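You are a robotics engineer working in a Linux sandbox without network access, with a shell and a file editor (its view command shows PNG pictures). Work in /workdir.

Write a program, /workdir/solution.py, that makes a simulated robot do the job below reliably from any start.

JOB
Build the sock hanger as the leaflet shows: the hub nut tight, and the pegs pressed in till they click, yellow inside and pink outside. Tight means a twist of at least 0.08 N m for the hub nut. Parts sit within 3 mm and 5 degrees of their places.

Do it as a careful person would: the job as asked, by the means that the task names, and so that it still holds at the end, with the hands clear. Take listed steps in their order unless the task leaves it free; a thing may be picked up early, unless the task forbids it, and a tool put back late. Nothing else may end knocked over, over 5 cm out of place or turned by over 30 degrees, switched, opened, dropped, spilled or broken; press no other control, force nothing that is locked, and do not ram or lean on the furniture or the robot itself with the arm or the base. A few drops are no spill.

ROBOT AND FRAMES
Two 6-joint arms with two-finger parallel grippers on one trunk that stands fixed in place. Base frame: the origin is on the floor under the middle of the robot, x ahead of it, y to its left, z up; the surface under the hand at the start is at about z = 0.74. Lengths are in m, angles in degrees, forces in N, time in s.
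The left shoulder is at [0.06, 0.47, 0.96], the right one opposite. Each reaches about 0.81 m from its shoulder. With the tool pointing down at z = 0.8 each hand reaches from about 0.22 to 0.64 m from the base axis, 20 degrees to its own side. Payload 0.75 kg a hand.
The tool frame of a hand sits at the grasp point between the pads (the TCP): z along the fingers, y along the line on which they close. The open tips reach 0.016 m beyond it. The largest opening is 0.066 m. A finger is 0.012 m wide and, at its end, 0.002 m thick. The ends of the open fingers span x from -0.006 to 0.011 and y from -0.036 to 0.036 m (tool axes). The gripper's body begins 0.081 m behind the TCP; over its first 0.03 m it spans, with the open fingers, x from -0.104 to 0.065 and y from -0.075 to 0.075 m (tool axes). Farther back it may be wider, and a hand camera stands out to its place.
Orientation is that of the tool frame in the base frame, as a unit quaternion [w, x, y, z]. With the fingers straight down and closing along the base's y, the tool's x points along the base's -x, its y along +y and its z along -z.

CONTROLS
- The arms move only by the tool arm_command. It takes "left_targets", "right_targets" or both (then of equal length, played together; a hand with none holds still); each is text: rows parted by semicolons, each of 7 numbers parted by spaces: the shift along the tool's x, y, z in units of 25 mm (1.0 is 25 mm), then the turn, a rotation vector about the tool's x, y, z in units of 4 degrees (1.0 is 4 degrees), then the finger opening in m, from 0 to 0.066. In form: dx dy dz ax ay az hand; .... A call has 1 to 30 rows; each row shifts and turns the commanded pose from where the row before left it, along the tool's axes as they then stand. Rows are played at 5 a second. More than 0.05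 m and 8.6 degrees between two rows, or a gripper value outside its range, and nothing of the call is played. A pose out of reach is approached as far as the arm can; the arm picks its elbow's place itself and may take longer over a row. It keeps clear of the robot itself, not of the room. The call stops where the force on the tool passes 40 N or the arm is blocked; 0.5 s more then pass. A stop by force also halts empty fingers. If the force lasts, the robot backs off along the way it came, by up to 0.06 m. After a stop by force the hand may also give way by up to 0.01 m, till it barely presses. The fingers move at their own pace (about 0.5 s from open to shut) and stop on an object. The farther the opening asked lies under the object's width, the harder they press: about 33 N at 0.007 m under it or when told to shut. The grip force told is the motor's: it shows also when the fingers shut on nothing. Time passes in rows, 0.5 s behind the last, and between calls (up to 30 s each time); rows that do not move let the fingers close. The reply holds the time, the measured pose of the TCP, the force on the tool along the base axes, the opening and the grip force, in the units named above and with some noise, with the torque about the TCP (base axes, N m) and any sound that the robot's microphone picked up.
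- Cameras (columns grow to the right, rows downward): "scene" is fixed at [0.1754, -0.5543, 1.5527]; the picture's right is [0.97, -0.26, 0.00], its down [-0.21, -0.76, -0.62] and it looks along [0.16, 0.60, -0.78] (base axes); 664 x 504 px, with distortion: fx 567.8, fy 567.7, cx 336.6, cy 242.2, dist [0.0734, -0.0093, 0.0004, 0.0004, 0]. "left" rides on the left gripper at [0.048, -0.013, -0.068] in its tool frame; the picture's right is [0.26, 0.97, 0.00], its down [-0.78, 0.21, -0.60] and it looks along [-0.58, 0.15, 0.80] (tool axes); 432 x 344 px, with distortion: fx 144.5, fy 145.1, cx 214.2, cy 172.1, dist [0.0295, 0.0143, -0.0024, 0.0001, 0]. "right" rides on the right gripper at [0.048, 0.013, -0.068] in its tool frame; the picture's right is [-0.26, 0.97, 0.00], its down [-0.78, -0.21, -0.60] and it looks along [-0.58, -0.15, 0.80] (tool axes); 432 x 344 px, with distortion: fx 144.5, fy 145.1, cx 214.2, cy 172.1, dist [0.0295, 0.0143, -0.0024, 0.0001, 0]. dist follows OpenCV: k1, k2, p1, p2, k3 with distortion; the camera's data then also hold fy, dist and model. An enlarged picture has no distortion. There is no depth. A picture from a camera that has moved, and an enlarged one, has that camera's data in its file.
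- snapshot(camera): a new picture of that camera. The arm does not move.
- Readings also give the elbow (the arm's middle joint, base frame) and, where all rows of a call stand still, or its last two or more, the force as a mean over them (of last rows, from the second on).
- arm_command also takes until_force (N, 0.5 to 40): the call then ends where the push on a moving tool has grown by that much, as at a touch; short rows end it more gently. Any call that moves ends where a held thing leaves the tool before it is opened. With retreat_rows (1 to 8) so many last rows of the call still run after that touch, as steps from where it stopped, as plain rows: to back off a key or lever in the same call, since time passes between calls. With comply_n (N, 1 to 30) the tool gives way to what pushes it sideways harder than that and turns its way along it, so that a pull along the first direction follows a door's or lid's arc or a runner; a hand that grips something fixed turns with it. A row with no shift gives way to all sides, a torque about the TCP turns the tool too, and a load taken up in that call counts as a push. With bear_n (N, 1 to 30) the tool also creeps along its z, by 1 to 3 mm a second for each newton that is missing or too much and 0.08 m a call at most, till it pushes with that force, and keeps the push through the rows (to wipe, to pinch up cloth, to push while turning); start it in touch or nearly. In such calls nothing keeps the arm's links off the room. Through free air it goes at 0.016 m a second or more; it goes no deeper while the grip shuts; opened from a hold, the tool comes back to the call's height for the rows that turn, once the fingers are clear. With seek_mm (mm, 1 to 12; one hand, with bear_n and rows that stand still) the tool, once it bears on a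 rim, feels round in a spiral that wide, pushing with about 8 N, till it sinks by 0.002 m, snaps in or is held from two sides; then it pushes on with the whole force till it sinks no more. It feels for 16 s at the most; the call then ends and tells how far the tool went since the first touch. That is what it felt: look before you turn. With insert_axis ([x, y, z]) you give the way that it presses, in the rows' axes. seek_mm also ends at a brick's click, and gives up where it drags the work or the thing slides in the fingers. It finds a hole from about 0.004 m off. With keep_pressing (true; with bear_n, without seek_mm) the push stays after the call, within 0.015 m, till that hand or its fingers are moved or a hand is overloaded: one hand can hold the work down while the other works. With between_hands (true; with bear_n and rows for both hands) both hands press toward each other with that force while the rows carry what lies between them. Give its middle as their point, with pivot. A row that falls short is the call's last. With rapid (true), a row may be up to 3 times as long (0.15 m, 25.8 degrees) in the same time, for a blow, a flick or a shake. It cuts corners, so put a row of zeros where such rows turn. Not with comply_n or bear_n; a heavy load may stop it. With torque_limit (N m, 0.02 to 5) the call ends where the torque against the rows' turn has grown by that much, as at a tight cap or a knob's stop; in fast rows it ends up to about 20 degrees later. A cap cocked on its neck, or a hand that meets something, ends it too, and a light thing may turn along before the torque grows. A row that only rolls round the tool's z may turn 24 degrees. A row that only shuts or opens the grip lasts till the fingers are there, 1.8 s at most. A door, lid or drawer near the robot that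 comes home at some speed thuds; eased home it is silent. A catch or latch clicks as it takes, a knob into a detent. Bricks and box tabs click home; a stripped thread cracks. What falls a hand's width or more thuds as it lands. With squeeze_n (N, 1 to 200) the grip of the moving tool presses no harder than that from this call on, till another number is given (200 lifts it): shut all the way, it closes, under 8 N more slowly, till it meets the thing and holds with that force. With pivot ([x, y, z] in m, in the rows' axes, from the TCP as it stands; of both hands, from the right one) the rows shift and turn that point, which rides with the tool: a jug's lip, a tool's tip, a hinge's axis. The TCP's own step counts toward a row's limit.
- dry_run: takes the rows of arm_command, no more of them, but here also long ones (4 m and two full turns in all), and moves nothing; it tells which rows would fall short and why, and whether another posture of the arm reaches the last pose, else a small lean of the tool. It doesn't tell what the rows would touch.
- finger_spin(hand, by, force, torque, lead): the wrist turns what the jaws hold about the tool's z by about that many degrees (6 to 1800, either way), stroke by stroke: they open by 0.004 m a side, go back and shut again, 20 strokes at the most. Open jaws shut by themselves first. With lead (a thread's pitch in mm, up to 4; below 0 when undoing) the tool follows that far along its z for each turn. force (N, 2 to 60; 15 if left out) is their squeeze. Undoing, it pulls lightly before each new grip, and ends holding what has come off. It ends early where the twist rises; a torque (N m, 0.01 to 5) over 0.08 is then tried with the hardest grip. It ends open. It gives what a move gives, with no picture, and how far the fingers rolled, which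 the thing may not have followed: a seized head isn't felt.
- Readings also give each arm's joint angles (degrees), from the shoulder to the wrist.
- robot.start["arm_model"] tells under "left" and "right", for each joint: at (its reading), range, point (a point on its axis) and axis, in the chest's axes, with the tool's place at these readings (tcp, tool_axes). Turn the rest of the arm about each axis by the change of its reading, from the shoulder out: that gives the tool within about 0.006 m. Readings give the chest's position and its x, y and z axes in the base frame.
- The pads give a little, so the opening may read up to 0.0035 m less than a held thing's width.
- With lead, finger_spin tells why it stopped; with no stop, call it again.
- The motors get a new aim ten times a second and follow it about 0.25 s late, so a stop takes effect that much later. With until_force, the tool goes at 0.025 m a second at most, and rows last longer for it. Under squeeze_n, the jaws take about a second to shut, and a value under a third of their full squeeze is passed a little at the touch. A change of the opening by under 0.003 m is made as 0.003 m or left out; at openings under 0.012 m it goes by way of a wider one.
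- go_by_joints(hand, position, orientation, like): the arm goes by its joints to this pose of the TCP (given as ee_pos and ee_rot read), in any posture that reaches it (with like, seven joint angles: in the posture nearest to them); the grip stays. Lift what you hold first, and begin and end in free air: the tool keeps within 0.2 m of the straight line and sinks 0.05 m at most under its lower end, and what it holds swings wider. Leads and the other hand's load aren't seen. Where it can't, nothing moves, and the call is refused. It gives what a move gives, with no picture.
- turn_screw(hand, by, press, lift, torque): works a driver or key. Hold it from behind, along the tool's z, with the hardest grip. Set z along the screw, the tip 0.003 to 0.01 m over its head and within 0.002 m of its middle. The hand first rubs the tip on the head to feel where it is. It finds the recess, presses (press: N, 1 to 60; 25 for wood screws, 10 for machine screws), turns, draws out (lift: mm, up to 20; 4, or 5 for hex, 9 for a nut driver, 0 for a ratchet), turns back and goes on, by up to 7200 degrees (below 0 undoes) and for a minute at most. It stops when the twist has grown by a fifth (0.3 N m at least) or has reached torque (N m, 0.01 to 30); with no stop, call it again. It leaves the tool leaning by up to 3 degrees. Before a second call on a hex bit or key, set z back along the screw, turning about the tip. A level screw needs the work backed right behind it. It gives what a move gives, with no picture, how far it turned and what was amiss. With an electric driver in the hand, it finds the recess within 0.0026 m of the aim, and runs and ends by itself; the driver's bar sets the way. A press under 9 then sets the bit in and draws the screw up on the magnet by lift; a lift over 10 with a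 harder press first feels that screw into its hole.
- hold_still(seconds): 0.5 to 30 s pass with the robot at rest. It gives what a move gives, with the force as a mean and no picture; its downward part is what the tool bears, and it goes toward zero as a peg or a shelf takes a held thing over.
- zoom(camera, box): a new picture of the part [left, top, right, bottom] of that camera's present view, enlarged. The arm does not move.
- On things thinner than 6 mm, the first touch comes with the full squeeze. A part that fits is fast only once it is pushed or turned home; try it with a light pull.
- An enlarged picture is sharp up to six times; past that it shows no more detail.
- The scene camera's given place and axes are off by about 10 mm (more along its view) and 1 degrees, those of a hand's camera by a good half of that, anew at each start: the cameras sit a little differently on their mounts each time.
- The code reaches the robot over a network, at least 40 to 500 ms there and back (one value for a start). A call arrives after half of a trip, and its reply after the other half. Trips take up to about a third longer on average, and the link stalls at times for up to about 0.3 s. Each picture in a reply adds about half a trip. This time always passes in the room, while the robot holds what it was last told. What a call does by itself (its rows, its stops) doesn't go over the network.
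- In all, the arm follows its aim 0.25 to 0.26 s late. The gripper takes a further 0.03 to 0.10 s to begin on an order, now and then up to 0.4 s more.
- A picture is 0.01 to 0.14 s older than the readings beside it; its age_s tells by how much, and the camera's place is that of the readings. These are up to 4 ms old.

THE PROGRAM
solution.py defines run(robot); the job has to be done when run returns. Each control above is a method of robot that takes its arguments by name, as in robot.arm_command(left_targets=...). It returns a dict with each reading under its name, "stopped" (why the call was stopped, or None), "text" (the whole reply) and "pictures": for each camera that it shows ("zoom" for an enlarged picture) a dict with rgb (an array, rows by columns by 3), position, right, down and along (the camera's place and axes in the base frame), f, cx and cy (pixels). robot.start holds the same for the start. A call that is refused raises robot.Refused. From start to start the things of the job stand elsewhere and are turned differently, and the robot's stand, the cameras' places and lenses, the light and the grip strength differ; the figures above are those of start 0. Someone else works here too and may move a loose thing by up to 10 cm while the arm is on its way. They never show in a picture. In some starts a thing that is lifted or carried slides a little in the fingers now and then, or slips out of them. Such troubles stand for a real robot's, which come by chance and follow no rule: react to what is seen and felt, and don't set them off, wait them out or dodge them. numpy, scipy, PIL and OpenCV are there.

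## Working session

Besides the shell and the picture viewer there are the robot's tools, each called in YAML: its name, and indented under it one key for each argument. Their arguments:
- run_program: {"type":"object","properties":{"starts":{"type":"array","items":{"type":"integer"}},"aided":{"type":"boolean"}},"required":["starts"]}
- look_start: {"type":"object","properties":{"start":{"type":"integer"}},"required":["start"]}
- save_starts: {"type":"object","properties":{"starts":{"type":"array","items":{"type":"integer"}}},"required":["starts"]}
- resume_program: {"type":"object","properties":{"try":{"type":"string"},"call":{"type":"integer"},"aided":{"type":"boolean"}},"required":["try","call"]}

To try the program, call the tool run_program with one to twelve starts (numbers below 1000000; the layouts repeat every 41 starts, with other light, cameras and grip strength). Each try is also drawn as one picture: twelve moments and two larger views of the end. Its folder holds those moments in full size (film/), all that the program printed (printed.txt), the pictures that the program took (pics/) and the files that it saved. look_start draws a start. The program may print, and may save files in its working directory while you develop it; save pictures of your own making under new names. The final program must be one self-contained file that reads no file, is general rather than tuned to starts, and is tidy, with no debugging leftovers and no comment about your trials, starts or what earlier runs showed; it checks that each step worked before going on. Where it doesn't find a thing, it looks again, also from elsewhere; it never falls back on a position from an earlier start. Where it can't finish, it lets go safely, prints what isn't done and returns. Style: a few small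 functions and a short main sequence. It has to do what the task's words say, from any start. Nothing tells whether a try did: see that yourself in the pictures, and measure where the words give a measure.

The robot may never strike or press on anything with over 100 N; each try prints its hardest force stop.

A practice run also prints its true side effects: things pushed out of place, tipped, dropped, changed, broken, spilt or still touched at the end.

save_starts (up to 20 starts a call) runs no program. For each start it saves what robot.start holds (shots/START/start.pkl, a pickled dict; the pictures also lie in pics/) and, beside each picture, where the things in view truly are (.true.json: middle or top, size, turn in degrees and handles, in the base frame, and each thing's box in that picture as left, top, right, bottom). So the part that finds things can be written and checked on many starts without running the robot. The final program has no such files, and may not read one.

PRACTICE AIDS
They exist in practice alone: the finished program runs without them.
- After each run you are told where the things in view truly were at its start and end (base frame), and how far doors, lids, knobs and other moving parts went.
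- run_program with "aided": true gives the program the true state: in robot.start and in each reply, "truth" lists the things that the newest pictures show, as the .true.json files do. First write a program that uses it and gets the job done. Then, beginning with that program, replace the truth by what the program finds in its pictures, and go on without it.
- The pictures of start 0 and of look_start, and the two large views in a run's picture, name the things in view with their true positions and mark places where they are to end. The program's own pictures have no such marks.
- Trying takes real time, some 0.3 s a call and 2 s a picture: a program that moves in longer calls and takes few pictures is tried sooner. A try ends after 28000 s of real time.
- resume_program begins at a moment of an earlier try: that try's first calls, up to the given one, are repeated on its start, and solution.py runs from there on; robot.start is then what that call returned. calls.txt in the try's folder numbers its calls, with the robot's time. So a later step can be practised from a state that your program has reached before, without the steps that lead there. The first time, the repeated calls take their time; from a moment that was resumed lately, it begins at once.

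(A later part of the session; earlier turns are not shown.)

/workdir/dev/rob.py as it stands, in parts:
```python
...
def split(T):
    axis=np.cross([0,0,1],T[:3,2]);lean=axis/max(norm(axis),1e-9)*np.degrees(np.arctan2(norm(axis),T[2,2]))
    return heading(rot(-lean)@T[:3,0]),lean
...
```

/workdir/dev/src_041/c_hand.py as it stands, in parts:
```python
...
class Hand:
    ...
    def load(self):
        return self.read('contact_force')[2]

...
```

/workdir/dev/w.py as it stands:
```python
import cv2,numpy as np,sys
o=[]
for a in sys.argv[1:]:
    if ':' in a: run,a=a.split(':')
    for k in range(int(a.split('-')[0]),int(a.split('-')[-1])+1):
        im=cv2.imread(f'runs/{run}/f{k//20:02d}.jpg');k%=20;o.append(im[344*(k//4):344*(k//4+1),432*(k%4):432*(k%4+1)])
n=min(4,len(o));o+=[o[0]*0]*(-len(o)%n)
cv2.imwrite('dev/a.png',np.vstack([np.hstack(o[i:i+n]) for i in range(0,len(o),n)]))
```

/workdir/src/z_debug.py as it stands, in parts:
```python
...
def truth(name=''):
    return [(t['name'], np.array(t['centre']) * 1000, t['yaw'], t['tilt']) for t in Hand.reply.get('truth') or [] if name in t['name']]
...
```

run_program:
  starts: [0,10,26,27,30,33,34,6,24,18,29,19]
  aided: true

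```text
start 0: the program ran to its end; ended at 3025 s after 1656 calls; force stops 0; side effects: none; picture: runs/041_start0/film.png
truly, at the start (base frame, m): hanger hub middle [0.399, -0.007, 0.755], turned -135.0 degrees; hanger arm middle [0.194, 0.218, 0.748], turned -106.0 degrees; hanger arm middle [0.273, 0.178, 0.748], turned -109.0 degrees; hanger arm middle [0.382, 0.314, 0.748], turned 51.0 degrees; hanger arm middle [0.5, 0.187, 0.748], turned 89.0 degrees; hanger arm middle [0.502, 0.341, 0.748], turned 91.0 degrees; hanger arm middle [0.386, 0.158, 0.748], turned -2.0 degrees; yellow hanger peg middle [0.373, -0.193, 0.783], turned 34.0 degrees; pink hanger peg middle [0.425, -0.269, 0.783], turned 34.0 degrees; yellow hanger peg middle [0.29, -0.249, 0.783], turned 34.0 degrees; pink hanger peg middle [0.342, -0.325, 0.783], turned 34.0 degrees; yellow hanger peg middle [0.316, -0.287, 0.783], turned 34.0 degrees; pink hanger peg middle [0.306, -0.183, 0.783], turned 34.0 degrees; yellow hanger peg middle [0.357, -0.259, 0.783], turned 34.0 degrees; pink hanger peg middle [0.383, -0.297, 0.783], turned 34.0 degrees; yellow hanger peg middle [0.264, -0.211, 0.783], turned 34.0 degrees
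truly, at the end (base frame, m): hanger hub middle [0.387, 0.16, 0.755], turned 173.0 degrees; hanger arm middle [0.443, 0.273, 0.748], turned 52.0 degrees; hanger arm middle [0.36, 0.283, 0.748], turned 113.0 degrees; hanger arm middle [0.426, 0.131, 0.748], turned -66.0 degrees; hanger arm middle [0.475, 0.196, 0.748], turned -8.0 degrees; hanger arm middle [0.343, 0.14, 0.748], turned -127.0 degrees; hanger arm middle [0.31, 0.217, 0.748], turned 173.0 degrees; yellow hanger peg middle [0.475, 0.197, 0.783], turned -8.0 degrees; pink hanger peg middle [0.448, 0.081, 0.783], turned -65.0 degrees; yellow hanger peg middle [0.442, 0.273, 0.783], turned 52.0 degrees; pink hanger peg middle [0.31, 0.096, 0.783], turned -126.0 degrees; yellow hanger peg middle [0.31, 0.217, 0.783], turned 171.0 degrees; pink hanger peg middle [0.476, 0.317, 0.783], turned 52.0 degrees; yellow hanger peg middle [0.343, 0.14, 0.783], turned -126.0 degrees; pink hanger peg middle [0.256, 0.224, 0.783], turned 172.0 degrees; yellow hanger peg middle [0.36, 0.283, 0.783], turned 113.0 degrees
cpu 411 frames 458 pictures 345

start 10: the program ran to its end; ended at 3655 s after 2359 calls; force stops 0; side effects: none; picture: runs/041_start10/film.png
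truly, at the start (base frame, m): hanger hub middle [0.41, 0.077, 0.755], turned 52.0 degrees; hanger arm middle [0.331, 0.405, 0.748], turned -80.0 degrees; hanger arm middle [0.399, 0.376, 0.748], turned -85.0 degrees; hanger arm middle [0.47, 0.434, 0.748], turned -80.0 degrees; hanger arm middle [0.616, 0.15, 0.748], turned 2.0 degrees; hanger arm middle [0.531, 0.277, 0.748], turned 108.0 degrees; hanger arm middle [0.584, 0.438, 0.748], turned 18.0 degrees; yellow hanger peg middle [0.586, -0.231, 0.783], turned -32.0 degrees; pink hanger peg middle [0.537, -0.309, 0.783], turned -32.0 degrees; yellow hanger peg middle [0.502, -0.178, 0.783], turned -32.0 degrees; pink hanger peg middle [0.453, -0.256, 0.783], turned -32.0 degrees; yellow hanger peg middle [0.477, -0.217, 0.783], turned -32.0 degrees; pink hanger peg middle [0.568, -0.165, 0.783], turned -32.0 degrees; yellow hanger peg middle [0.519, -0.243, 0.783], turned -32.0 degrees; pink hanger peg middle [0.495, -0.282, 0.783], turned -32.0 degrees; yellow hanger peg middle [0.526, -0.139, 0.783], turned -32.0 degrees
truly, at the end (base frame, m): hanger hub middle [0.485, 0.316, 0.755], turned -157.0 degrees; hanger arm middle [0.39, 0.327, 0.748], turned -156.0 degrees; hanger arm middle [0.542, 0.393, 0.748], turned 25.0 degrees; hanger arm middle [0.532, 0.309, 0.748], turned -37.0 degrees; hanger arm middle [0.4, 0.41, 0.748], turned 142.0 degrees; hanger arm middle [0.475, 0.442, 0.748], turned 84.0 degrees; hanger arm middle [0.457, 0.277, 0.748], turned -97.0 degrees; yellow hanger peg middle [0.542, 0.393, 0.784], turned -154.0 degrees; pink hanger peg middle [0.34, 0.304, 0.783], turned -155.0 degrees; yellow hanger peg middle [0.4, 0.41, 0.783], turned 142.0 degrees; pink hanger peg middle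 [0.592, 0.416, 0.783], turned 25.0 degrees; yellow hanger peg middle [0.39, 0.327, 0.783], turned -155.0 degrees; pink hanger peg middle [0.45, 0.223, 0.783], turned 83.0 degrees; yellow hanger peg middle [0.457, 0.277, 0.783], turned -96.0 degrees; pink hanger peg middle [0.576, 0.276, 0.783], turned -36.0 degrees; yellow hanger peg middle [0.475, 0.442, 0.783], turned -95.0 degrees
no pink peg and hole are within reach; trying again
no pink peg and hole are within reach; trying again
no pink peg and hole are within reach; trying again
no pink peg and hole are within reach; trying again
no pink peg and hole are within reach; trying again
no pink peg and hole are within reach; trying again
cpu 622 frames 614 pictures 439

start 26: the program ran to its end; ended at 2874 s after 1967 calls; force stops 0; side effects: none; picture: runs/041_start26/film.png
truly, at the start (base frame, m): hanger hub middle [0.577, 0.15, 0.755], turned 18.0 degrees; hanger arm middle [0.32, 0.532, 0.748], turned -102.0 degrees; hanger arm middle [0.586, 0.498, 0.748], turned 170.0 degrees; hanger arm middle [0.354, 0.209, 0.748], turned -63.0 degrees; hanger arm middle [0.465, 0.252, 0.748], turned -98.0 degrees; hanger arm middle [0.346, 0.358, 0.748], turned 158.0 degrees; hanger arm middle [0.544, 0.395, 0.748], turned -143.0 degrees; yellow hanger peg middle [0.435, 0.023, 0.783], turned -4.0 degrees; pink hanger peg middle [0.429, -0.069, 0.783], turned -4.0 degrees; yellow hanger peg middle [0.335, 0.029, 0.783], turned -4.0 degrees; pink hanger peg middle [0.329, -0.062, 0.783], turned -4.0 degrees; yellow hanger peg middle [0.332, -0.016, 0.783], turned -4.0 degrees; pink hanger peg middle [0.388, 0.072, 0.783], turned -4.0 degrees; yellow hanger peg middle [0.382, -0.02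, 0.783], turned -4.0 degrees; pink hanger peg middle [0.379, -0.066, 0.783], turned -4.0 degrees; yellow hanger peg middle [0.338, 0.075, 0.783], turned -4.0 degrees
truly, at the end (base frame, m): hanger hub middle [0.466, 0.306, 0.755], turned -50.0 degrees; hanger arm middle [0.458, 0.354, 0.748], turned 71.0 degrees; hanger arm middle [0.511, 0.289, 0.748], turned 9.0 degrees; hanger arm middle [0.376, 0.339, 0.748], turned 130.0 degrees; hanger arm middle [0.401, 0.198, 0.748], turned -111.0 degrees; hanger arm middle [0.348, 0.262, 0.748], turned -170.0 degrees; hanger arm middle [0.482, 0.212, 0.748], turned -51.0 degrees; yellow hanger peg middle [0.4, 0.198, 0.783], turned -110.0 degrees; pink hanger peg middle [0.381, 0.146, 0.783], turned 70.0 degrees; yellow hanger peg middle [0.458, 0.354, 0.783], turned 71.0 degrees; pink hanger peg middle [0.341, 0.381, 0.783], turned -51.0 degrees; yellow hanger peg middle [0.376, 0.339, 0.783], turned -50.0 degrees; pink hanger peg middle [0.565, 0.298, 0.783], turned 9.0 degrees; yellow hanger peg middle [0.348, 0.262, 0.784], turned 10.0 degrees; pink hanger peg middle [0.294, 0.253, 0.783], turned 8.0 degrees; yellow hanger peg middle [0.511, 0.289, 0.784], turned 11.0 degrees
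the arm is not where it was; trying again
the fingers missed the nut; trying again
the fingers missed the nut; trying again
the fingers missed the nut; trying again
the fingers missed the nut; trying again
the fingers missed the nut; trying again
the hanger is not where it was; trying again
cpu 366 frames 499 pictures 391

start 27: the program ran to its end; ended at 1844 s after 1074 calls; force stops 1, the hardest at 40 N; side effects: none; picture: runs/041_start27/film.png
truly, at the start (base frame, m): hanger hub middle [0.452, 0.118, 0.755], turned -101.0 degrees; hanger arm middle [0.295, 0.524, 0.748], turned 84.0 degrees; hanger arm middle [0.423, 0.27, 0.748], turned -102.0 degrees; hanger arm middle [0.609, 0.46, 0.748], turned -107.0 degrees; hanger arm middle [0.351, 0.395, 0.748], turned -85.0 degrees; hanger arm middle [0.259, 0.209, 0.748], turned -36.0 degrees; yellow hanger peg middle [0.542, -0.089, 0.783], turned -9.0 degrees; pink hanger peg middle [0.528, -0.18, 0.783], turned -9.0 degrees; yellow hanger peg middle [0.444, -0.073, 0.783], turned -9.0 degrees; pink hanger peg middle [0.429, -0.164, 0.783], turned -9.0 degrees; yellow hanger peg middle [0.436, -0.118, 0.783], turned -9.0 degrees; pink hanger peg middle [0.5, -0.036, 0.783], turned -9.0 degrees; yellow hanger peg middle [0.486, -0.126, 0.783], turned -9.0 degrees; pink hanger peg middle [0.478, -0.172, 0.783], turned -9.0 degrees; yellow hanger peg middle [0.451, -0.028, 0.783], turned -9.0 degrees; pink hanger peg middle [0.535, -0.134, 0.783], turned -9.0 degrees
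truly, at the end (base frame, m): hanger hub middle [0.321, -0.024, 0.755], turned -139.0 degrees; hanger arm middle [0.345, 0.072, 0.748], turned 50.0 degrees; hanger arm middle [0.215, 0.048, 0.748], turned 150.0 degrees; hanger arm middle [0.219, -0.033, 0.748], turned -152.0 degrees; hanger arm middle [0.37, -0.004, 0.748], turned -7.0 degrees; hanger arm middle [0.3, -0.071, 0.748], turned -85.0 degrees; hanger arm middle [0.286, 0.094, 0.748], turned 87.0 degrees; yellow hanger peg middle [0.546, -0.088, 0.783], turned -9.0 degrees; pink hanger peg middle [0.531, -0.179, 0.783], turned -9.0 degrees; yellow hanger peg middle [0.448, -0.069, 0.764], turned 176.0 degrees; pink hanger peg middle [0.432, -0.163, 0.783], turned -9.0 degrees; yellow hanger peg middle [0.3, -0.074, 0.784], turned -85.0 degrees; pink hanger peg middle [0.504, -0.035, 0.783], turned -9.0 degrees; yellow hanger peg middle [0.219, -0.033, 0.784], turned -153.0 degrees; pink hanger peg middle [0.482, -0.171, 0.783], turned -9.0 degrees; yellow hanger peg middle [0.455, -0.027, 0.783], turned -9.0 degrees
a part did not stay in its seat; trying again
the hanger is not where it was; trying again
the hanger is not where it was; trying again
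the hanger is not where it was; trying again
the hanger is not where it was; trying again
the hanger is not where it was; trying again
the hanger is not where it was; trying again
Not finished: the hanger is not where it was.
cpu 185 frames 342 pictures 240

start 30: the program ran to its end; ended at 2924 s after 1710 calls; force stops 3, the hardest at 55 N; side effects: none; picture: runs/041_start30/film.png
truly, at the start (base frame, m): hanger hub middle [0.359, 0.007, 0.755], turned -10.0 degrees; hanger arm middle [0.343, 0.46, 0.748], turned 82.0 degrees; hanger arm middle [0.21, 0.375, 0.748], turned -79.0 degrees; hanger arm middle [0.278, 0.399, 0.748], turned -84.0 degrees; hanger arm middle [0.473, 0.491, 0.748], turned -13.0 degrees; hanger arm middle [0.475, 0.322, 0.748], turned -109.0 degrees; hanger arm middle [0.3, 0.177, 0.748], turned 28.0 degrees; yellow hanger peg middle [0.331, -0.207, 0.783], turned 6.0 degrees; pink hanger peg middle [0.34, -0.298, 0.783], turned 6.0 degrees; yellow hanger peg middle [0.231, -0.217, 0.783], turned 6.0 degrees; pink hanger peg middle [0.241, -0.308, 0.783], turned 6.0 degrees; yellow hanger peg middle [0.236, -0.263, 0.783], turned 6.0 degrees; pink hanger peg middle [0.276, -0.166, 0.783], turned 6.0 degrees; yellow hanger peg middle [0.286, -0.257, 0.783], turned 6.0 degrees; pink hanger peg middle [0.29, -0.303, 0.783], turned 6.0 degrees; yellow hanger peg middle [0.227, -0.171, 0.783], turned 6.0 degrees
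truly, at the end (base frame, m): hanger hub middle [0.371, 0.168, 0.755], turned 149.0 degrees; hanger arm middle [0.395, 0.126, 0.748], turned -90.0 degrees; hanger arm middle [0.397, 0.292, 0.748], turned 89.0 degrees; hanger arm middle [0.323, 0.169, 0.748], turned -151.0 degrees; hanger arm middle [0.468, 0.25, 0.748], turned 30.0 degrees; hanger arm middle [0.467, 0.167, 0.748], turned -31.0 degrees; hanger arm middle [0.324, 0.251, 0.748], turned 150.0 degrees; yellow hanger peg middle [0.323, 0.169, 0.783], turned -152.0 degrees; pink hanger peg middle [0.274, 0.143, 0.783], turned -151.0 degrees; yellow hanger peg middle [0.395, 0.127, 0.783], turned -90.0 degrees; pink hanger peg middle [0.398, 0.347, 0.783], turned 90.0 degrees; yellow hanger peg middle [0.467, 0.167, 0.783], turned -32.0 degrees; pink hanger peg middle [0.516, 0.278, 0.783], turned 28.0 degrees; yellow hanger peg middle [0.397, 0.292, 0.783], turned 86.0 degrees; pink hanger peg middle [0.276, 0.279, 0.783], turned 151.0 degrees; yellow hanger peg middle [0.324, 0.252, 0.783], turned 153.0 degrees
the fingers missed the arm; trying again
the fingers missed the arm; trying again
the hanger is not where it was; trying again
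cpu 376 frames 465 pictures 363

start 33: the program ran to its end; ended at 3097 s after 1811 calls; force stops 0; side effects: none; picture: runs/041_start33/film.png
truly, at the start (base frame, m): hanger hub middle [0.338, 0.209, 0.755], turned -84.0 degrees; hanger arm middle [0.261, 0.348, 0.748], turned 6.0 degrees; hanger arm middle [0.255, 0.439, 0.748], turned -46.0 degrees; hanger arm middle [0.449, 0.332, 0.748], turned -177.0 degrees; hanger arm middle [0.352, 0.512, 0.748], turned -106.0 degrees; hanger arm middle [0.417, 0.506, 0.748], turned -85.0 degrees; hanger arm middle [0.584, 0.494, 0.748], turned -177.0 degrees; yellow hanger peg middle [0.377, -0.106, 0.783], turned -27.0 degrees; pink hanger peg middle [0.335, -0.188, 0.783], turned -27.0 degrees; yellow hanger peg middle [0.288, -0.061, 0.783], turned -27.0 degrees; pink hanger peg middle [0.246, -0.143, 0.783], turned -27.0 degrees; yellow hanger peg middle [0.267, -0.102, 0.783], turned -27.0 degrees; pink hanger peg middle [0.354, -0.042, 0.783], turned -27.0 degrees; yellow hanger peg middle [0.312, -0.124, 0.783], turned -27.0 degrees; pink hanger peg middle [0.291, -0.165, 0.783], turned -27.0 degrees; yellow hanger peg middle [0.309, -0.02, 0.783], turned -27.0 degrees
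truly, at the end (base frame, m): hanger hub middle [0.353, 0.183, 0.755], turned 127.0 degrees; hanger arm middle [0.441, 0.145, 0.748], turned -53.0 degrees; hanger arm middle [0.309, 0.202, 0.748], turned -174.0 degrees; hanger arm middle [0.358, 0.135, 0.748], turned -113.0 degrees; hanger arm middle [0.474, 0.222, 0.748], turned 8.0 degrees; hanger arm middle [0.341, 0.278, 0.748], turned 127.0 degrees; hanger arm middle [0.423, 0.288, 0.748], turned 68.0 degrees; yellow hanger peg middle [0.309, 0.202, 0.783], turned -176.0 degrees; pink hanger peg middle [0.444, 0.339, 0.783], turned 68.0 degrees; yellow hanger peg middle [0.473, 0.222, 0.783], turned 8.0 degrees; pink hanger peg middle [0.528, 0.23, 0.783], turned 8.0 degrees; yellow hanger peg middle [0.359, 0.135, 0.783], turned -110.0 degrees; pink hanger peg middle [0.475, 0.102, 0.783], turned 125.0 degrees; yellow hanger peg middle [0.341, 0.278, 0.783], turned 128.0 degrees; pink hanger peg middle [0.255, 0.196, 0.783], turned -174.0 degrees; yellow hanger peg middle [0.442, 0.146, 0.783], turned -52.0 degrees
the hub is not where it was; trying again
cpu 421 frames 489 pictures 371

start 34: the program ran to its end; ended at 3008 s after 1730 calls; force stops 0; side effects: none; picture: runs/041_start34/film.png
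truly, at the start (base frame, m): hanger hub middle [0.435, 0.167, 0.755], turned -27.0 degrees; hanger arm middle [0.269, 0.125, 0.748], turned -33.0 degrees; hanger arm middle [0.543, 0.299, 0.748], turned -89.0 degrees; hanger arm middle [0.289, 0.472, 0.748], turned 102.0 degrees; hanger arm middle [0.359, 0.432, 0.748], turned 92.0 degrees; hanger arm middle [0.451, 0.337, 0.748], turned -144.0 degrees; hanger arm middle [0.223, 0.235, 0.748], turned -152.0 degrees; yellow hanger peg middle [0.351, -0.219, 0.783], turned -15.0 degrees; pink hanger peg middle [0.326, -0.308, 0.783], turned -15.0 degrees; yellow hanger peg middle [0.254, -0.192, 0.783], turned -15.0 degrees; pink hanger peg middle [0.23, -0.281, 0.783], turned -15.0 degrees; yellow hanger peg middle [0.242, -0.237, 0.783], turned -15.0 degrees; pink hanger peg middle [0.315, -0.161, 0.783], turned -15.0 degrees; yellow hanger peg middle [0.29, -0.25, 0.783], turned -15.0 degrees; pink hanger peg middle [0.278, -0.294, 0.783], turned -15.0 degrees; yellow hanger peg middle [0.266, -0.148, 0.783], turned -15.0 degrees
truly, at the end (base frame, m): hanger hub middle [0.437, 0.195, 0.755], turned -109.0 degrees; hanger arm middle [0.31, 0.194, 0.748], turned -169.0 degrees; hanger arm middle [0.336, 0.272, 0.748], turned 132.0 degrees; hanger arm middle [0.417, 0.289, 0.748], turned 72.0 degrees; hanger arm middle [0.473, 0.226, 0.748], turned 11.0 degrees; hanger arm middle [0.447, 0.147, 0.748], turned -49.0 degrees; hanger arm middle [0.365, 0.131, 0.748], turned -109.0 degrees; yellow hanger peg middle [0.365, 0.131, 0.783], turned -109.0 degrees; pink hanger peg middle [0.526, 0.237, 0.783], turned 11.0 degrees; yellow hanger peg middle [0.473, 0.226, 0.783], turned 11.0 degrees; pink hanger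 peg middle [0.482, 0.106, 0.783], turned -48.0 degrees; yellow hanger peg middle [0.336, 0.272, 0.783], turned 132.0 degrees; pink hanger peg middle [0.3, 0.312, 0.783], turned 132.0 degrees; yellow hanger peg middle [0.31, 0.194, 0.783], turned -169.0 degrees; pink hanger peg middle [0.347, 0.079, 0.783], turned -108.0 degrees; yellow hanger peg middle [0.417, 0.289, 0.783], turned 73.0 degrees
cpu 422 frames 469 pictures 359

start 6: the program ran to its end; ended at 3439 s after 1787 calls; force stops 0; side effects: none; picture: runs/041_start6/film.png
truly, at the start (base frame, m): hanger hub middle [0.509, -0.018, 0.755], turned 104.0 degrees; hanger arm middle [0.306, 0.075, 0.748], turned -107.0 degrees; hanger arm middle [0.684, 0.316, 0.748], turned -73.0 degrees; hanger arm middle [0.584, 0.15, 0.748], turned -40.0 degrees; hanger arm middle [0.337, 0.302, 0.748], turned -81.0 degrees; hanger arm middle [0.515, 0.286, 0.748], turned -69.0 degrees; hanger arm middle [0.429, 0.314, 0.748], turned -97.0 degrees; yellow hanger peg middle [0.583, -0.343, 0.783], turned -10.0 degrees; pink hanger peg middle [0.568, -0.434, 0.783], turned -10.0 degrees; yellow hanger peg middle [0.485, -0.326, 0.783], turned -10.0 degrees; pink hanger peg middle [0.469, -0.417, 0.783], turned -10.0 degrees; yellow hanger peg middle [0.477, -0.371, 0.783], turned -10.0 degrees; pink hanger peg middle [0.542, -0.289, 0.783], turned -10.0 degrees; yellow hanger peg middle [0.526, -0.38, 0.783], turned -10.0 degrees; pink hanger peg middle [0.518, -0.425, 0.783], turned -10.0 degrees; yellow hanger peg middle [0.493, -0.281, 0.783], turned -10.0 degrees
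truly, at the end (base frame, m): hanger hub middle [0.416, 0.18, 0.755], turned -168.0 degrees; hanger arm middle [0.461, 0.166, 0.748], turned -47.0 degrees; hanger arm middle [0.487, 0.245, 0.748], turned 13.0 degrees; hanger arm middle [0.35, 0.289, 0.748], turned 132.0 degrees; hanger arm middle [0.379, 0.148, 0.748], turned -109.0 degrees; hanger arm middle [0.431, 0.306, 0.748], turned 73.0 degrees; hanger arm middle [0.325, 0.21, 0.748], turned -167.0 degrees; yellow hanger peg middle [0.324, 0.21, 0.783], turned -167.0 degrees; pink hanger peg middle [0.271, 0.198, 0.783], turned -167.0 degrees; yellow hanger peg middle [0.487, 0.245, 0.783], turned 13.0 degrees; pink hanger peg middle [0.447, 0.358, 0.783], turned 73.0 degrees; yellow hanger peg middle [0.431, 0.306, 0.783], turned 72.0 degrees; pink hanger peg middle [0.361, 0.097, 0.783], turned -110.0 degrees; yellow hanger peg middle [0.379, 0.148, 0.783], turned -111.0 degrees; pink hanger peg middle [0.54, 0.257, 0.783], turned 13.0 degrees; yellow hanger peg middle [0.35, 0.289, 0.783], turned 134.0 degrees
the arm is not where it was; trying again
the hanger is not where it was; trying again
no hole for the pink peg is within reach; trying again
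cpu 402 frames 474 pictures 363

start 24: the program ran to its end; ended at 2192 s after 1539 calls; force stops 0; side effects: none; picture: runs/041_start24/film.png
truly, at the start (base frame, m): hanger hub middle [0.262, -0.071, 0.755], turned -158.0 degrees; hanger arm middle [0.235, 0.102, 0.748], turned 136.0 degrees; hanger arm middle [0.549, 0.295, 0.748], turned -49.0 degrees; hanger arm middle [0.321, 0.288, 0.748], turned -110.0 degrees; hanger arm middle [0.208, 0.294, 0.748], turned 55.0 degrees; hanger arm middle [0.401, 0.267, 0.748], turned -74.0 degrees; yellow hanger peg middle [0.39, -0.368, 0.783], turned -26.0 degrees; pink hanger peg middle [0.35, -0.451, 0.783], turned -26.0 degrees; yellow hanger peg middle [0.3, -0.325, 0.783], turned -26.0 degrees; pink hanger peg middle [0.26, -0.408, 0.783], turned -26.0 degrees; yellow hanger peg middle [0.28, -0.366, 0.783], turned -26.0 degrees; pink hanger peg middle [0.365, -0.305, 0.783], turned -26.0 degrees; yellow hanger peg middle [0.325, -0.388, 0.783], turned -26.0 degrees; pink hanger peg middle [0.305, -0.429, 0.783], turned -26.0 degrees; yellow hanger peg middle [0.32, -0.283, 0.783], turned -26.0 degrees; pink hanger peg middle [0.37, -0.409, 0.783], turned -26.0 degrees
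truly, at the end (base frame, m): hanger hub middle [0.435, 0.217, 0.755], turned -68.0 degrees; hanger arm middle [0.36, 0.276, 0.748], turned 112.0 degrees; hanger arm middle [0.474, 0.187, 0.748], turned -9.0 degrees; hanger arm middle [0.309, 0.21, 0.748], turned 173.0 degrees; hanger arm middle [0.34, 0.133, 0.748], turned -129.0 degrees; hanger arm middle [0.442, 0.265, 0.748], turned 52.0 degrees; hanger arm middle [0.422, 0.122, 0.748], turned -69.0 degrees; yellow hanger peg middle [0.442, 0.265, 0.783], turned 52.0 degrees; pink hanger peg middle [0.528, 0.179, 0.783], turned -7.0 degrees; yellow hanger peg middle [0.309, 0.21, 0.783], turned 171.0 degrees; pink hanger peg middle [0.255, 0.217, 0.783], turned 172.0 degrees; yellow hanger peg middle [0.474, 0.187, 0.783], turned -9.0 degrees; pink hanger peg middle [0.306, 0.09, 0.783], turned -128.0 degrees; yellow hanger peg middle [0.36, 0.276, 0.783], turned 112.0 degrees; pink hanger peg middle [0.442, 0.071, 0.783], turned -68.0 degrees; yellow hanger peg middle [0.34, 0.133, 0.783], turned -128.0 degrees
cpu 315 frames 403 pictures 309

start 18: the program ran to its end; ended at 2897 s after 1923 calls; force stops 0; side effects: none; picture: runs/041_start18/film.png
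truly, at the start (base frame, m): hanger hub middle [0.458, -0.005, 0.755], turned 164.0 degrees; hanger arm middle [0.281, 0.357, 0.748], turned -83.0 degrees; hanger arm middle [0.298, 0.212, 0.748], turned -66.0 degrees; hanger arm middle [0.549, 0.446, 0.748], turned -7.0 degrees; hanger arm middle [0.463, 0.187, 0.748], turned -114.0 degrees; hanger arm middle [0.714, 0.305, 0.748], turned -62.0 degrees; hanger arm middle [0.382, 0.368, 0.748], turned -140.0 degrees; yellow hanger peg middle [0.475, -0.201, 0.783], turned 26.0 degrees; pink hanger peg middle [0.515, -0.284, 0.783], turned 26.0 degrees; yellow hanger peg middle [0.385, -0.245, 0.783], turned 26.0 degrees; pink hanger peg middle [0.425, -0.327, 0.783], turned 26.0 degrees; yellow hanger peg middle [0.405, -0.286, 0.783], turned 26.0 degrees; pink hanger peg middle [0.41, -0.181, 0.783], turned 26.0 degrees; yellow hanger peg middle [0.45, -0.264, 0.783], turned 26.0 degrees; pink hanger peg middle [0.47, -0.306, 0.783], turned 26.0 degrees; yellow hanger peg middle [0.365, -0.203, 0.783], turned 26.0 degrees
truly, at the end (base frame, m): hanger hub middle [0.436, 0.189, 0.755], turned -142.0 degrees; hanger arm middle [0.341, 0.176, 0.748], turned -143.0 degrees; hanger arm middle [0.33, 0.257, 0.748], turned 158.0 degrees; hanger arm middle [0.395, 0.308, 0.748], turned 99.0 degrees; hanger arm middle [0.483, 0.194, 0.748], turned -23.0 degrees; hanger arm middle [0.472, 0.278, 0.748], turned 38.0 degrees; hanger arm middle [0.418, 0.144, 0.748], turned -83.0 degrees; yellow hanger peg middle [0.395, 0.308, 0.783], turned 101.0 degrees; pink hanger peg middle [0.424, 0.089, 0.783], turned -83.0 degrees; yellow hanger peg middle [0.341, 0.176, 0.783], turned -141.0 degrees; pink hanger peg middle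 [0.386, 0.362, 0.783], turned 100.0 degrees; yellow hanger peg middle [0.483, 0.195, 0.783], turned -23.0 degrees; pink hanger peg middle [0.297, 0.142, 0.783], turned -142.0 degrees; yellow hanger peg middle [0.418, 0.144, 0.783], turned -83.0 degrees; pink hanger peg middle [0.534, 0.173, 0.783], turned -21.0 degrees; yellow hanger peg middle [0.33, 0.257, 0.783], turned 158.0 degrees
the arm is not where it was; trying again
the peg board is not where it was; trying again
the hanger is not where it was; trying again
the hanger is not where it was; trying again
the hanger is not where it was; trying again
no hole for the pink peg is within reach; trying again
cpu 499 frames 574 pictures 407

start 29: the program ran to its end; ended at 1709 s after 1193 calls; force stops 0; side effects: none; picture: runs/041_start29/film.png
truly, at the start (base frame, m): hanger hub middle [0.647, -0.064, 0.755], turned 5.0 degrees; hanger arm middle [0.347, 0.331, 0.748], turned -123.0 degrees; hanger arm middle [0.611, 0.182, 0.748], turned -71.0 degrees; hanger arm middle [0.515, -0.015, 0.748], turned 12.0 degrees; hanger arm middle [0.711, 0.318, 0.748], turned -53.0 degrees; hanger arm middle [0.564, 0.345, 0.748], turned 81.0 degrees; hanger arm middle [0.437, 0.096, 0.748], turned -38.0 degrees; yellow hanger peg middle [0.438, -0.235, 0.783], turned 4.0 degrees; pink hanger peg middle [0.445, -0.327, 0.783], turned 4.0 degrees; yellow hanger peg middle [0.338, -0.242, 0.783], turned 4.0 degrees; pink hanger peg middle [0.345, -0.334, 0.783], turned 4.0 degrees; yellow hanger peg middle [0.342, -0.288, 0.783], turned 4.0 degrees; pink hanger peg middle [0.385, -0.193, 0.783], turned 4.0 degrees; yellow hanger peg middle [0.392, -0.285, 0.783], turned 4.0 degrees; pink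 hanger peg middle [0.395, -0.331, 0.783], turned 4.0 degrees; yellow hanger peg middle [0.335, -0.197, 0.783], turned 4.0 degrees
truly, at the end (base frame, m): hanger hub middle [0.394, 0.224, 0.755], turned 105.0 degrees; hanger arm middle [0.415, 0.317, 0.748], turned 108.0 degrees; hanger arm middle [0.52, 0.216, 0.748], turned -15.0 degrees; hanger arm middle [0.357, 0.218, 0.759], turned -139.0 degrees; hanger arm middle [0.381, 0.178, 0.748], turned -135.0 degrees; hanger arm middle [0.498, 0.297, 0.748], turned 46.0 degrees; hanger arm middle [0.463, 0.157, 0.748], turned -73.0 degrees; yellow hanger peg middle [0.438, -0.235, 0.783], turned 4.0 degrees; pink hanger peg middle [0.445, -0.327, 0.783], turned 4.0 degrees; yellow hanger peg middle [0.338, -0.242, 0.783], turned 4.0 degrees; pink hanger peg middle [0.345, -0.334, 0.783], turned 4.0 degrees; yellow hanger peg middle [0.342, -0.288, 0.783], turned 4.0 degrees; pink hanger peg middle [0.385, -0.193, 0.783], turned 4.0 degrees; yellow hanger peg middle [0.392, -0.285, 0.783], turned 4.0 degrees; pink hanger peg middle [0.395, -0.331, 0.783], turned 4.0 degrees; yellow hanger peg middle [0.335, -0.197, 0.783], turned 4.0 degrees
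the hub is not where it was; trying again
a part slipped out of the fingers; trying again
no loose arm is to be seen; trying again
no loose arm is to be seen; trying again
no loose arm is to be seen; trying again
no loose arm is to be seen; trying again
no loose arm is to be seen; trying again
no loose arm is to be seen; trying again
Not finished: no loose arm is to be seen.
cpu 102 frames 246 pictures 344

start 19: the program ran to its end; ended at 2464 s after 1533 calls; force stops 0; side effects: none; picture: runs/041_start19/film.png
truly, at the start (base frame, m): hanger hub middle [0.525, -0.047, 0.755], turned 36.0 degrees; hanger arm middle [0.348, 0.027, 0.748], turned 174.0 degrees; hanger arm middle [0.51, 0.246, 0.748], turned 21.0 degrees; hanger arm middle [0.431, 0.366, 0.748], turned 163.0 degrees; hanger arm middle [0.602, 0.36, 0.748], turned -95.0 degrees; hanger arm middle [0.344, 0.155, 0.748], turned 17.0 degrees; hanger arm middle [0.488, 0.134, 0.748], turned -1.0 degrees; yellow hanger peg middle [0.411, -0.293, 0.783], turned -21.0 degrees; pink hanger peg middle [0.377, -0.379, 0.783], turned -21.0 degrees; yellow hanger peg middle [0.317, -0.257, 0.783], turned -21.0 degrees; pink hanger peg middle [0.284, -0.343, 0.783], turned -21.0 degrees; yellow hanger peg middle [0.301, -0.3, 0.783], turned -21.0 degrees; pink hanger peg middle [0.38, -0.232, 0.783], turned -21.0 degrees; yellow hanger peg middle [0.347, -0.318, 0.783], turned -21.0 degrees; pink hanger peg middle [0.331, -0.361, 0.783], turned -21.0 degrees; yellow hanger peg middle [0.334, -0.214, 0.783], turned -21.0 degrees
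truly, at the end (base frame, m): hanger hub middle [0.36, 0.224, 0.755], turned 93.0 degrees; hanger arm middle [0.338, 0.181, 0.748], turned -147.0 degrees; hanger arm middle [0.403, 0.31, 0.748], turned 93.0 degrees; hanger arm middle [0.476, 0.273, 0.748], turned 34.0 degrees; hanger arm middle [0.333, 0.265, 0.748], turned 153.0 degrees; hanger arm middle [0.412, 0.144, 0.748], turned -87.0 degrees; hanger arm middle [0.481, 0.19, 0.748], turned -27.0 degrees; yellow hanger peg middle [0.476, 0.273, 0.783], turned 35.0 degrees; pink hanger peg middle [0.4, 0.365, 0.783], turned 93.0 degrees; yellow hanger peg middle [0.403, 0.31, 0.783], turned 93.0 degrees; pink hanger peg middle [0.292, 0.152, 0.783], turned -148.0 degrees; yellow hanger peg middle [0.481, 0.19, 0.783], turned -29.0 degrees; pink hanger peg middle [0.415, 0.09, 0.783], turned -89.0 degrees; yellow hanger peg middle [0.412, 0.145, 0.783], turned -87.0 degrees; pink hanger peg middle [0.521, 0.304, 0.783], turned 35.0 degrees; yellow hanger peg middle [0.333, 0.265, 0.783], turned 153.0 degrees
cpu 294 frames 392 pictures 309
```

```bash
cd /workdir; cat > dev/chk.py <<'E'
import sys,glob,pickle,numpy as np,re
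np.set_printoptions(precision=1,suppress=True,linewidth=200)
def R(a): a=np.radians(a); return np.array([[np.cos(a),-np.sin(a)],[np.sin(a),np.cos(a)]])
for d in sorted(glob.glob(f'/workdir/runs/{sys.argv[1]}*')):
    try: T=pickle.load(open(d+'/truth.pkl','rb'))
    except Exception: print(d,'no truth'); continue
    g=lambda k:[t for t in T if k in t['name']]
    if not g('hub'): print(d,'no hub'); continue
    hub=g('hub')[0]; arms=g('hanger arm'); c=np.mean([np.array(a['centre'][:2])*1000-R(a['yaw'])@[83,0] for a in arms],0)
    sw=np.array([(a['yaw']-hub['yaw']+30)%60-30 for a in arms])
    print(d.split('/')[-1],len(arms),'swing',sw,'nut',[round(n['centre'][2]*1000,1) for n in g('nut')],'pegs',len(g('peg')))
    for col in ('yellow','pink'):
        P=g(col); e=[]
        for p in P:
            v=np.array(p['centre'][:2])*1000-c; k=round((np.degrees(np.arctan2(v[1],v[0]))-hub['yaw'])/60); a=hub['yaw']+60*k
            e.append((np.linalg.norm(v-R(a)@[83 if col=='yellow' else 138,0]),(p['yaw']-a+90)%180-90,p['centre'][2]*1000,p['tilt']))
        if e: e=np.array(e); print('   ',col,'off',e[:,0],'yaw',e[:,1],'z',e[:,2].max(),'tilt',e[:,3].max())
E
python dev/chk.py 041; python - <<'E'
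import pickle
T=pickle.load(open('/workdir/runs/041_start0/truth.pkl','rb'))
for t in T[:3]+T[-4:]: print(t)
E
```

```text
041_start0 6 swing [-1.  0.  1. -1.  0.  0.] nut [] pegs 9
    yellow off [0.2 0.5 0.1 0.8 0.4] yaw [-1. -1. -2.  1.  0.] z 783.0 tilt 1.0
    pink off [1.9 1.  0.5 0.6] yaw [ 2.  1. -1. -1.] z 783.0 tilt 0.0
041_start10 6 swing [ 1.  2.  0. -1.  1.  0.] nut [] pegs 9
    yellow off [1.5 0.8 0.3 0.9 1.4] yaw [ 3. -1.  2.  1.  2.] z 784.0 tilt 0.0
    pink off [1.6 3.1 1.  0.4] yaw [2. 2. 0. 1.] z 783.0 tilt 0.0
041_start18 6 swing [-1.  0.  1. -1.  0. -1.] nut [] pegs 9
    yellow off [0.8 1.2 1.2 0.8 0.4] yaw [ 3.  1. -1. -1.  0.] z 783.0 tilt 0.0
    pink off [2.5 2.2 1.6 2. ] yaw [-1.  2.  0.  1.] z 783.0 tilt 1.0
041_start19 6 swing [0. 0. 1. 0. 0. 0.] nut [] pegs 9
    yellow off [1.2 0.2 0.8 1.  0.5] yaw [ 2.  0. -2.  0.  0.] z 783.0 tilt 0.0
    pink off [0.2 0.5 1.  2.8] yaw [ 0. -1. -2.  2.] z 783.0 tilt 1.0
041_start24 6 swing [ 0. -1.  1. -1.  0. -1.] nut [] pegs 9
    yellow off [0.8 0.9 0.7 0.6 1. ] yaw [ 0. -1. -1.  0.  0.] z 783.0 tilt 0.0
    pink off [1.1 1.5 0.9 1.4] yaw [1. 0. 0. 0.] z 783.0 tilt 1.0
041_start26 6 swing [ 1. -1.  0. -1.  0. -1.] nut [] pegs 9
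    yellow off [1.5 0.3 0.8 0.6 1.5] yaw [0. 1. 0. 0. 1.] z 784.0 tilt 0.0
    pink off [1.7 0.6 2.  1.1] yaw [ 0. -1. -1. -2.] z 783.0 tilt 1.0
041_start27 6 swing [  9. -11. -13.  12.  -6. -14.] nut [] pegs 9
    yellow off [191.7  95.1   4.7  15.   88.1] yaw [ 10.  15.  -6. -14.  10.] z 784.0 tilt 93.0
    pink off [181.  122.2  84.7 148.3] yaw [10. 70. 10. 10.] z 783.0 tilt 0.0
041_start29 6 swing [ 3.  0. -4.  0.  1.  2.] nut [] pegs 9
    yellow off [398.4 422.3 465.6 452.7 380.3] yaw [79. 79. 79. 79. 79.] z 783.0 tilt 0.0
    pink off [437.6 461.6 315.1 447.5] yaw [79. 79. 79. 79.] z 783.0 tilt 0.0
041_start30 6 swing [1. 0. 0. 1. 0. 1.] nut [] pegs 9
    yellow off [0.1 1.1 0.6 0.2 0.5] yaw [-1.  1. -1. -3.  4.] z 783.0 tilt 1.0
    pink off [1.2 0.2 2.  1.9] yaw [ 0.  1. -1.  2.] z 783.0 tilt 1.0
041_start33 6 swing [ 0. -1.  0.  1.  0.  1.] nut [] pegs 9
    yellow off [1.  1.  0.3 0.7 1.4] yaw [-3.  1.  3.  1.  1.] z 783.0 tilt 0.0
    pink off [1.5 2.1 1.3 1.9] yaw [ 1.  1. -2. -1.] z 783.0 tilt 1.0
041_start34 6 swing [0. 1. 1. 0. 0. 0.] nut [] pegs 9
    yellow off [0.5 0.3 1.4 0.3 1.9] yaw [0. 0. 1. 0. 2.] z 783.0 tilt 0.0
    pink off [1.4 0.4 2.4 0.5] yaw [0. 1. 1. 1.] z 783.0 tilt 1.0
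041_start6 6 swing [ 1.  1.  0. -1.  1.  1.] nut [] pegs 9
    yellow off [0.6 0.7 0.4 1.1 0.4] yaw [ 1.  1.  0. -3.  2.] z 783.0 tilt 1.0
    pink off [0.4 1.5 2.5 1.5] yaw [ 1.  1. -2.  1.] z 783.0 tilt 0.0
{'name': 'hanger hub', 'centre': [0.387, 0.16, 0.755], 'size': [0.086, 0.181, 0.032], 'yaw': 173.0, 'tilt': 0, 'foot_top_z': [0.739, 0.771]}
{'name': 'hanger arm', 'centre': [0.443, 0.273, 0.748], 'size': [0.127, 0.018, 0.016], 'yaw': 52.0, 'tilt': 0, 'foot_top_z': [0.74, 0.756]}
{'name': 'hanger arm', 'centre': [0.36, 0.283, 0.748], 'size': [0.127, 0.018, 0.016], 'yaw': 113.0, 'tilt': 0, 'foot_top_z': [0.74, 0.756]}
{'name': 'pink hanger peg', 'centre': [0.476, 0.317, 0.783], 'size': [0.018, 0.018, 0.074], 'yaw': 52.0, 'tilt': 0, 'foot_top_z': [0.746, 0.82]}
{'name': 'yellow hanger peg', 'centre': [0.343, 0.14, 0.783], 'size': [0.018, 0.018, 0.074], 'yaw': -126.0, 'tilt': 1, 'foot_top_z': [0.746, 0.82]}
{'name': 'pink hanger peg', 'centre': [0.256, 0.224, 0.783], 'size': [0.018, 0.018, 0.074], 'yaw': 172.0, 'tilt': 0, 'foot_top_z': [0.746, 0.82]}
{'name': 'yellow hanger peg', 'centre': [0.36, 0.283, 0.783], 'size': [0.018, 0.018, 0.074], 'yaw': 113.0, 'tilt': 0, 'foot_top_z': [0.746, 0.82]}
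```

```bash
cd /workdir; grep -n -v "^ compare\|^  compare" runs/041_start29/log.txt | tail -90 | cut -c1-220
```

```text
62:  take f92 t632 left arm [435.6  66.1 739.7] q0.90 gap 10.7 lean 0 [ 0.4 -0.8 -0.1]
67: inspect hub f106 t671 [439.7 239.4] True q0.79 left [440.3 240.9 740.4] -164 [3.2 2.1 1.2 0.3]
68:  leave f106 t671 q0.79 part 0.74 teal False [ 0.  -0.   0.   0.   0.   0.3]
69:== seat_arm call 442 t671
70: inspect arm f108 t690 [690.9 345.1] True q0.84 left [712.7 323.7 738. ] -52 
71:   plan None calls 0 cpu 0.0 [679.  367.1] (25, 999)
72:  hover f110 t706 left arm q0.86 lean 32 stretch 560 off [-1.6  0.5 -0.2]
73:  take f110 t713 left arm [680.1 366.  738.5] q0.86 gap 11.0 lean 32 [ 1.8 -0.2  2.4]
74:  put f110 t727 [503.8 451.7 738. ] -110 height 48
75: inspect arm f112 t735 [485. 400.] True q0.89 left [486.9 398.1 739.9] -100 
76:  hover f114 t750 left arm q0.78 lean 0 stretch 449 off [-0.4  1.1  0.1]
77:  take f114 t758 left arm [496.8 450.8 739.1] q0.78 gap 10.7 lean 0 [-0.4  1.3  0.1]
82: inspect hub f127 t796 [438.9 242.3] True q0.81 left [440.6 239.9 740.8] -163 [ 2.5  1.4  0.9  0.  -0.7]
83:  leave f127 t796 q0.81 part 0.84 teal False [ 0.   0.   0.   0.   0.  -0.7]
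84:== seat_arm call 525 t796
85: inspect arm f129 t814 [493.6 -17.3] True q0.93 left [519.4  -9.1 739.2] 14 
86:   plan None calls 0 cpu 0.0 [466.  -22.2] (25, 999)
87: inspect arm f131 t827 [519.4  -9.1] True q0.90 right [514.7  -5.9 737.2] 13 
88:  hover f133 t840 right arm q0.89 lean 24 stretch 551 off [0.  0.3 2.8]
89:  take f133 t846 right arm [461.9 -20.6 739. ] q0.89 gap 11.0 lean 24 [-1.1  0.7 -1.2]
90:  put f133 t861 [304.6   2.9 739.2] 50 height 48
91: inspect arm f135 t873 [340.  45.] True q0.91 left [345.9  46.7 741. ] 50 
92:  hover f137 t889 left arm q0.79 lean 0 stretch 527 off [0.2 0.9 0.7]
93:  take f137 t898 left arm [309.6   4.5 741.1] q0.79 gap 11.0 lean 0 [ 0.3  0.8 -0.6]
94:   >> 904.6 ['stopped in row 28 (left hand): the held thing left the tool; the commanded pose is now the measured one']
95:a part slipped out of the fingers; trying again
96:== seat_arm call 592 t907
97: inspect hub f140 t917 [440.6 239.9] True q0.78 left [441.1 239.6 740.8] -163 [ 2.6  1.2  0.8 -0.2 -0.9]
98: inspect arm f142 t935 [379.6 233.5] False q0.45 
99: inspect arm f144 t940 [330.4 190.5] False q0.53 
100: inspect arm f146 t977 [372.8 234.1] False q0.46 
101: inspect arm f148 t982 [328.2 194. ] False q0.54 
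102: inspect arm f150 t1016 [380.7 232.8] False q0.43 
103: inspect arm f154 t1027 [330.7 186.5] False q0.44 
104:no loose arm is to be seen; trying again
105:== seat_arm call 681 t1027
106: inspect hub f157 t1035 [441.1 239.6] True q0.77 left [440.7 239.6 740.7] -163 [ 2.5  1.2  0.8 -0.3 -0.8]
107: inspect arm f159 t1052 [379.2 234.4] False q0.46 
108: inspect arm f161 t1058 [330.1 191.7] False q0.48 
109: inspect arm f163 t1094 [372.3 234.1] False q0.42 
110: inspect arm f165 t1100 [327.6 194.1] False q0.50 
111: inspect arm f167 t1133 [380.6 233.8] False q0.39 
112: inspect arm f169 t1138 [332.5 189.5] False q0.48 
113:no loose arm is to be seen; trying again
114:== seat_arm call 765 t1138
115: inspect hub f172 t1146 [440.7 239.6] True q0.79 left [441.1 239.6 740.5] -163 [ 2.5  1.1  0.8 -0.3 -0.9]
116: inspect arm f174 t1164 [379.7 234.6] False q0.42 
117: inspect arm f176 t1169 [330.8 191.9] False q0.53 
118: inspect arm f178 t1206 [373.1 233.9] False q0.44 
119: inspect arm f180 t1211 [328.7 193.8] False q0.48 
120: inspect arm f182 t1245 [380.2 233. ] False q0.43 
121: inspect arm f184 t1250 [331.  188.4] False q0.51 
122:no loose arm is to be seen; trying again
123:== seat_arm call 849 t1250
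124: inspect hub f187 t1258 [441.1 239.6] True q0.77 left [441.  239.6 740.2] -163 [ 2.4  1.1  0.7 -0.2 -0.9]
125: inspect arm f189 t1276 [379.5 234.5] False q0.43 
126: inspect arm f191 t1281 [330.2 191.8] False q0.50 
127: inspect arm f193 t1317 [371.1 240. ] False q0.40 
128: inspect arm f195 t1323 [326.4 196.6] False q0.51 
129: inspect arm f197 t1356 [379. 233.] False q0.42 
130: inspect arm f199 t1362 [331.5 189.8] False q0.51 
131:no loose arm is to be seen; trying again
132:== seat_arm call 933 t1362
133: inspect hub f202 t1370 [441.  239.6] True q0.80 left [441.1 239.9 740.6] -163 [ 2.5  1.1  0.8 -0.2 -0.9]
134: inspect arm f204 t1388 [379.2 234.4] False q0.45 
135: inspect arm f206 t1393 [331.  191.8] False q0.50 
136: inspect arm f208 t1429 [371.5 240.3] False q0.42 
137: inspect arm f210 t1435 [326.6 197. ] False q0.52 
138: inspect arm f212 t1468 [382.2 232.4] False q0.44 
139: inspect arm f216 t1479 [330.2 187.3] False q0.43 
140:no loose arm is to be seen; trying again
141:== seat_arm call 1022 t1479
142: inspect hub f219 t1487 [441.1 239.9] True q0.78 left [441.5 240.2 740.8] -163 [ 2.4  1.1  0.7 -0.3 -1. ]
143: inspect arm f221 t1507 [379.7 234.3] False q0.42 
144: inspect arm f223 t1513 [331.2 191.8] False q0.54 
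145: inspect arm f225 t1549 [372.4 241.2] False q0.40 
146: inspect arm f227 t1554 [327.8 196.7] False q0.49 
147: inspect arm f229 t1588 [383.  234.3] False q0.42 
148: inspect arm f231 t1594 [330.5 188.2] False q0.51 
149:no loose arm is to be seen; trying again
150:== seat_arm call 1108 t1594
151: inspect hub f234 t1602 [441.5 240.2] True q0.79 left [441.  240.1 740.7] -163 [ 2.5  1.   0.7 -0.3 -0.9]
152: inspect arm f236 t1619 [379.5 234.7] False q0.42 
153: inspect arm f238 t1624 [331.1 192.5] False q0.51 
154: inspect arm f240 t1662 [371.4 240.2] False q0.43 
155: inspect arm f242 t1667 [326.5 196.6] False q0.49 
156: inspect arm f244 t1700 [382.2 233.3] False q0.42 
157: inspect arm f246 t1706 [330.5 188.2] False q0.50 
158:Not finished: no loose arm is to be seen.
159:cpu 102 frames 246 pictures 344
```

```bash
cd /workdir; python dev/w.py 041_start29:138-145; python - <<'E'
import pickle
for t in pickle.load(open('/workdir/runs/041_start29/truth.pkl','rb')):
    if 'arm' in t['name']: print(t)
E
```

```text
{'name': 'hanger arm', 'centre': [0.415, 0.317, 0.748], 'size': [0.127, 0.018, 0.016], 'yaw': 108.0, 'tilt': 0, 'foot_top_z': [0.74, 0.756]}
{'name': 'hanger arm', 'centre': [0.52, 0.216, 0.748], 'size': [0.127, 0.018, 0.016], 'yaw': -15.0, 'tilt': 0, 'foot_top_z': [0.74, 0.756]}
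{'name': 'hanger arm', 'centre': [0.357, 0.218, 0.759], 'size': [0.127, 0.018, 0.016], 'yaw': -139.0, 'tilt': 174, 'foot_top_z': [0.745, 0.773]}
{'name': 'hanger arm', 'centre': [0.381, 0.178, 0.748], 'size': [0.127, 0.018, 0.016], 'yaw': -135.0, 'tilt': 0, 'foot_top_z': [0.74, 0.756]}
{'name': 'hanger arm', 'centre': [0.498, 0.297, 0.748], 'size': [0.127, 0.018, 0.016], 'yaw': 46.0, 'tilt': 0, 'foot_top_z': [0.74, 0.756]}
{'name': 'hanger arm', 'centre': [0.463, 0.157, 0.748], 'size': [0.127, 0.018, 0.016], 'yaw': -73.0, 'tilt': 0, 'foot_top_z': [0.74, 0.756]}
```

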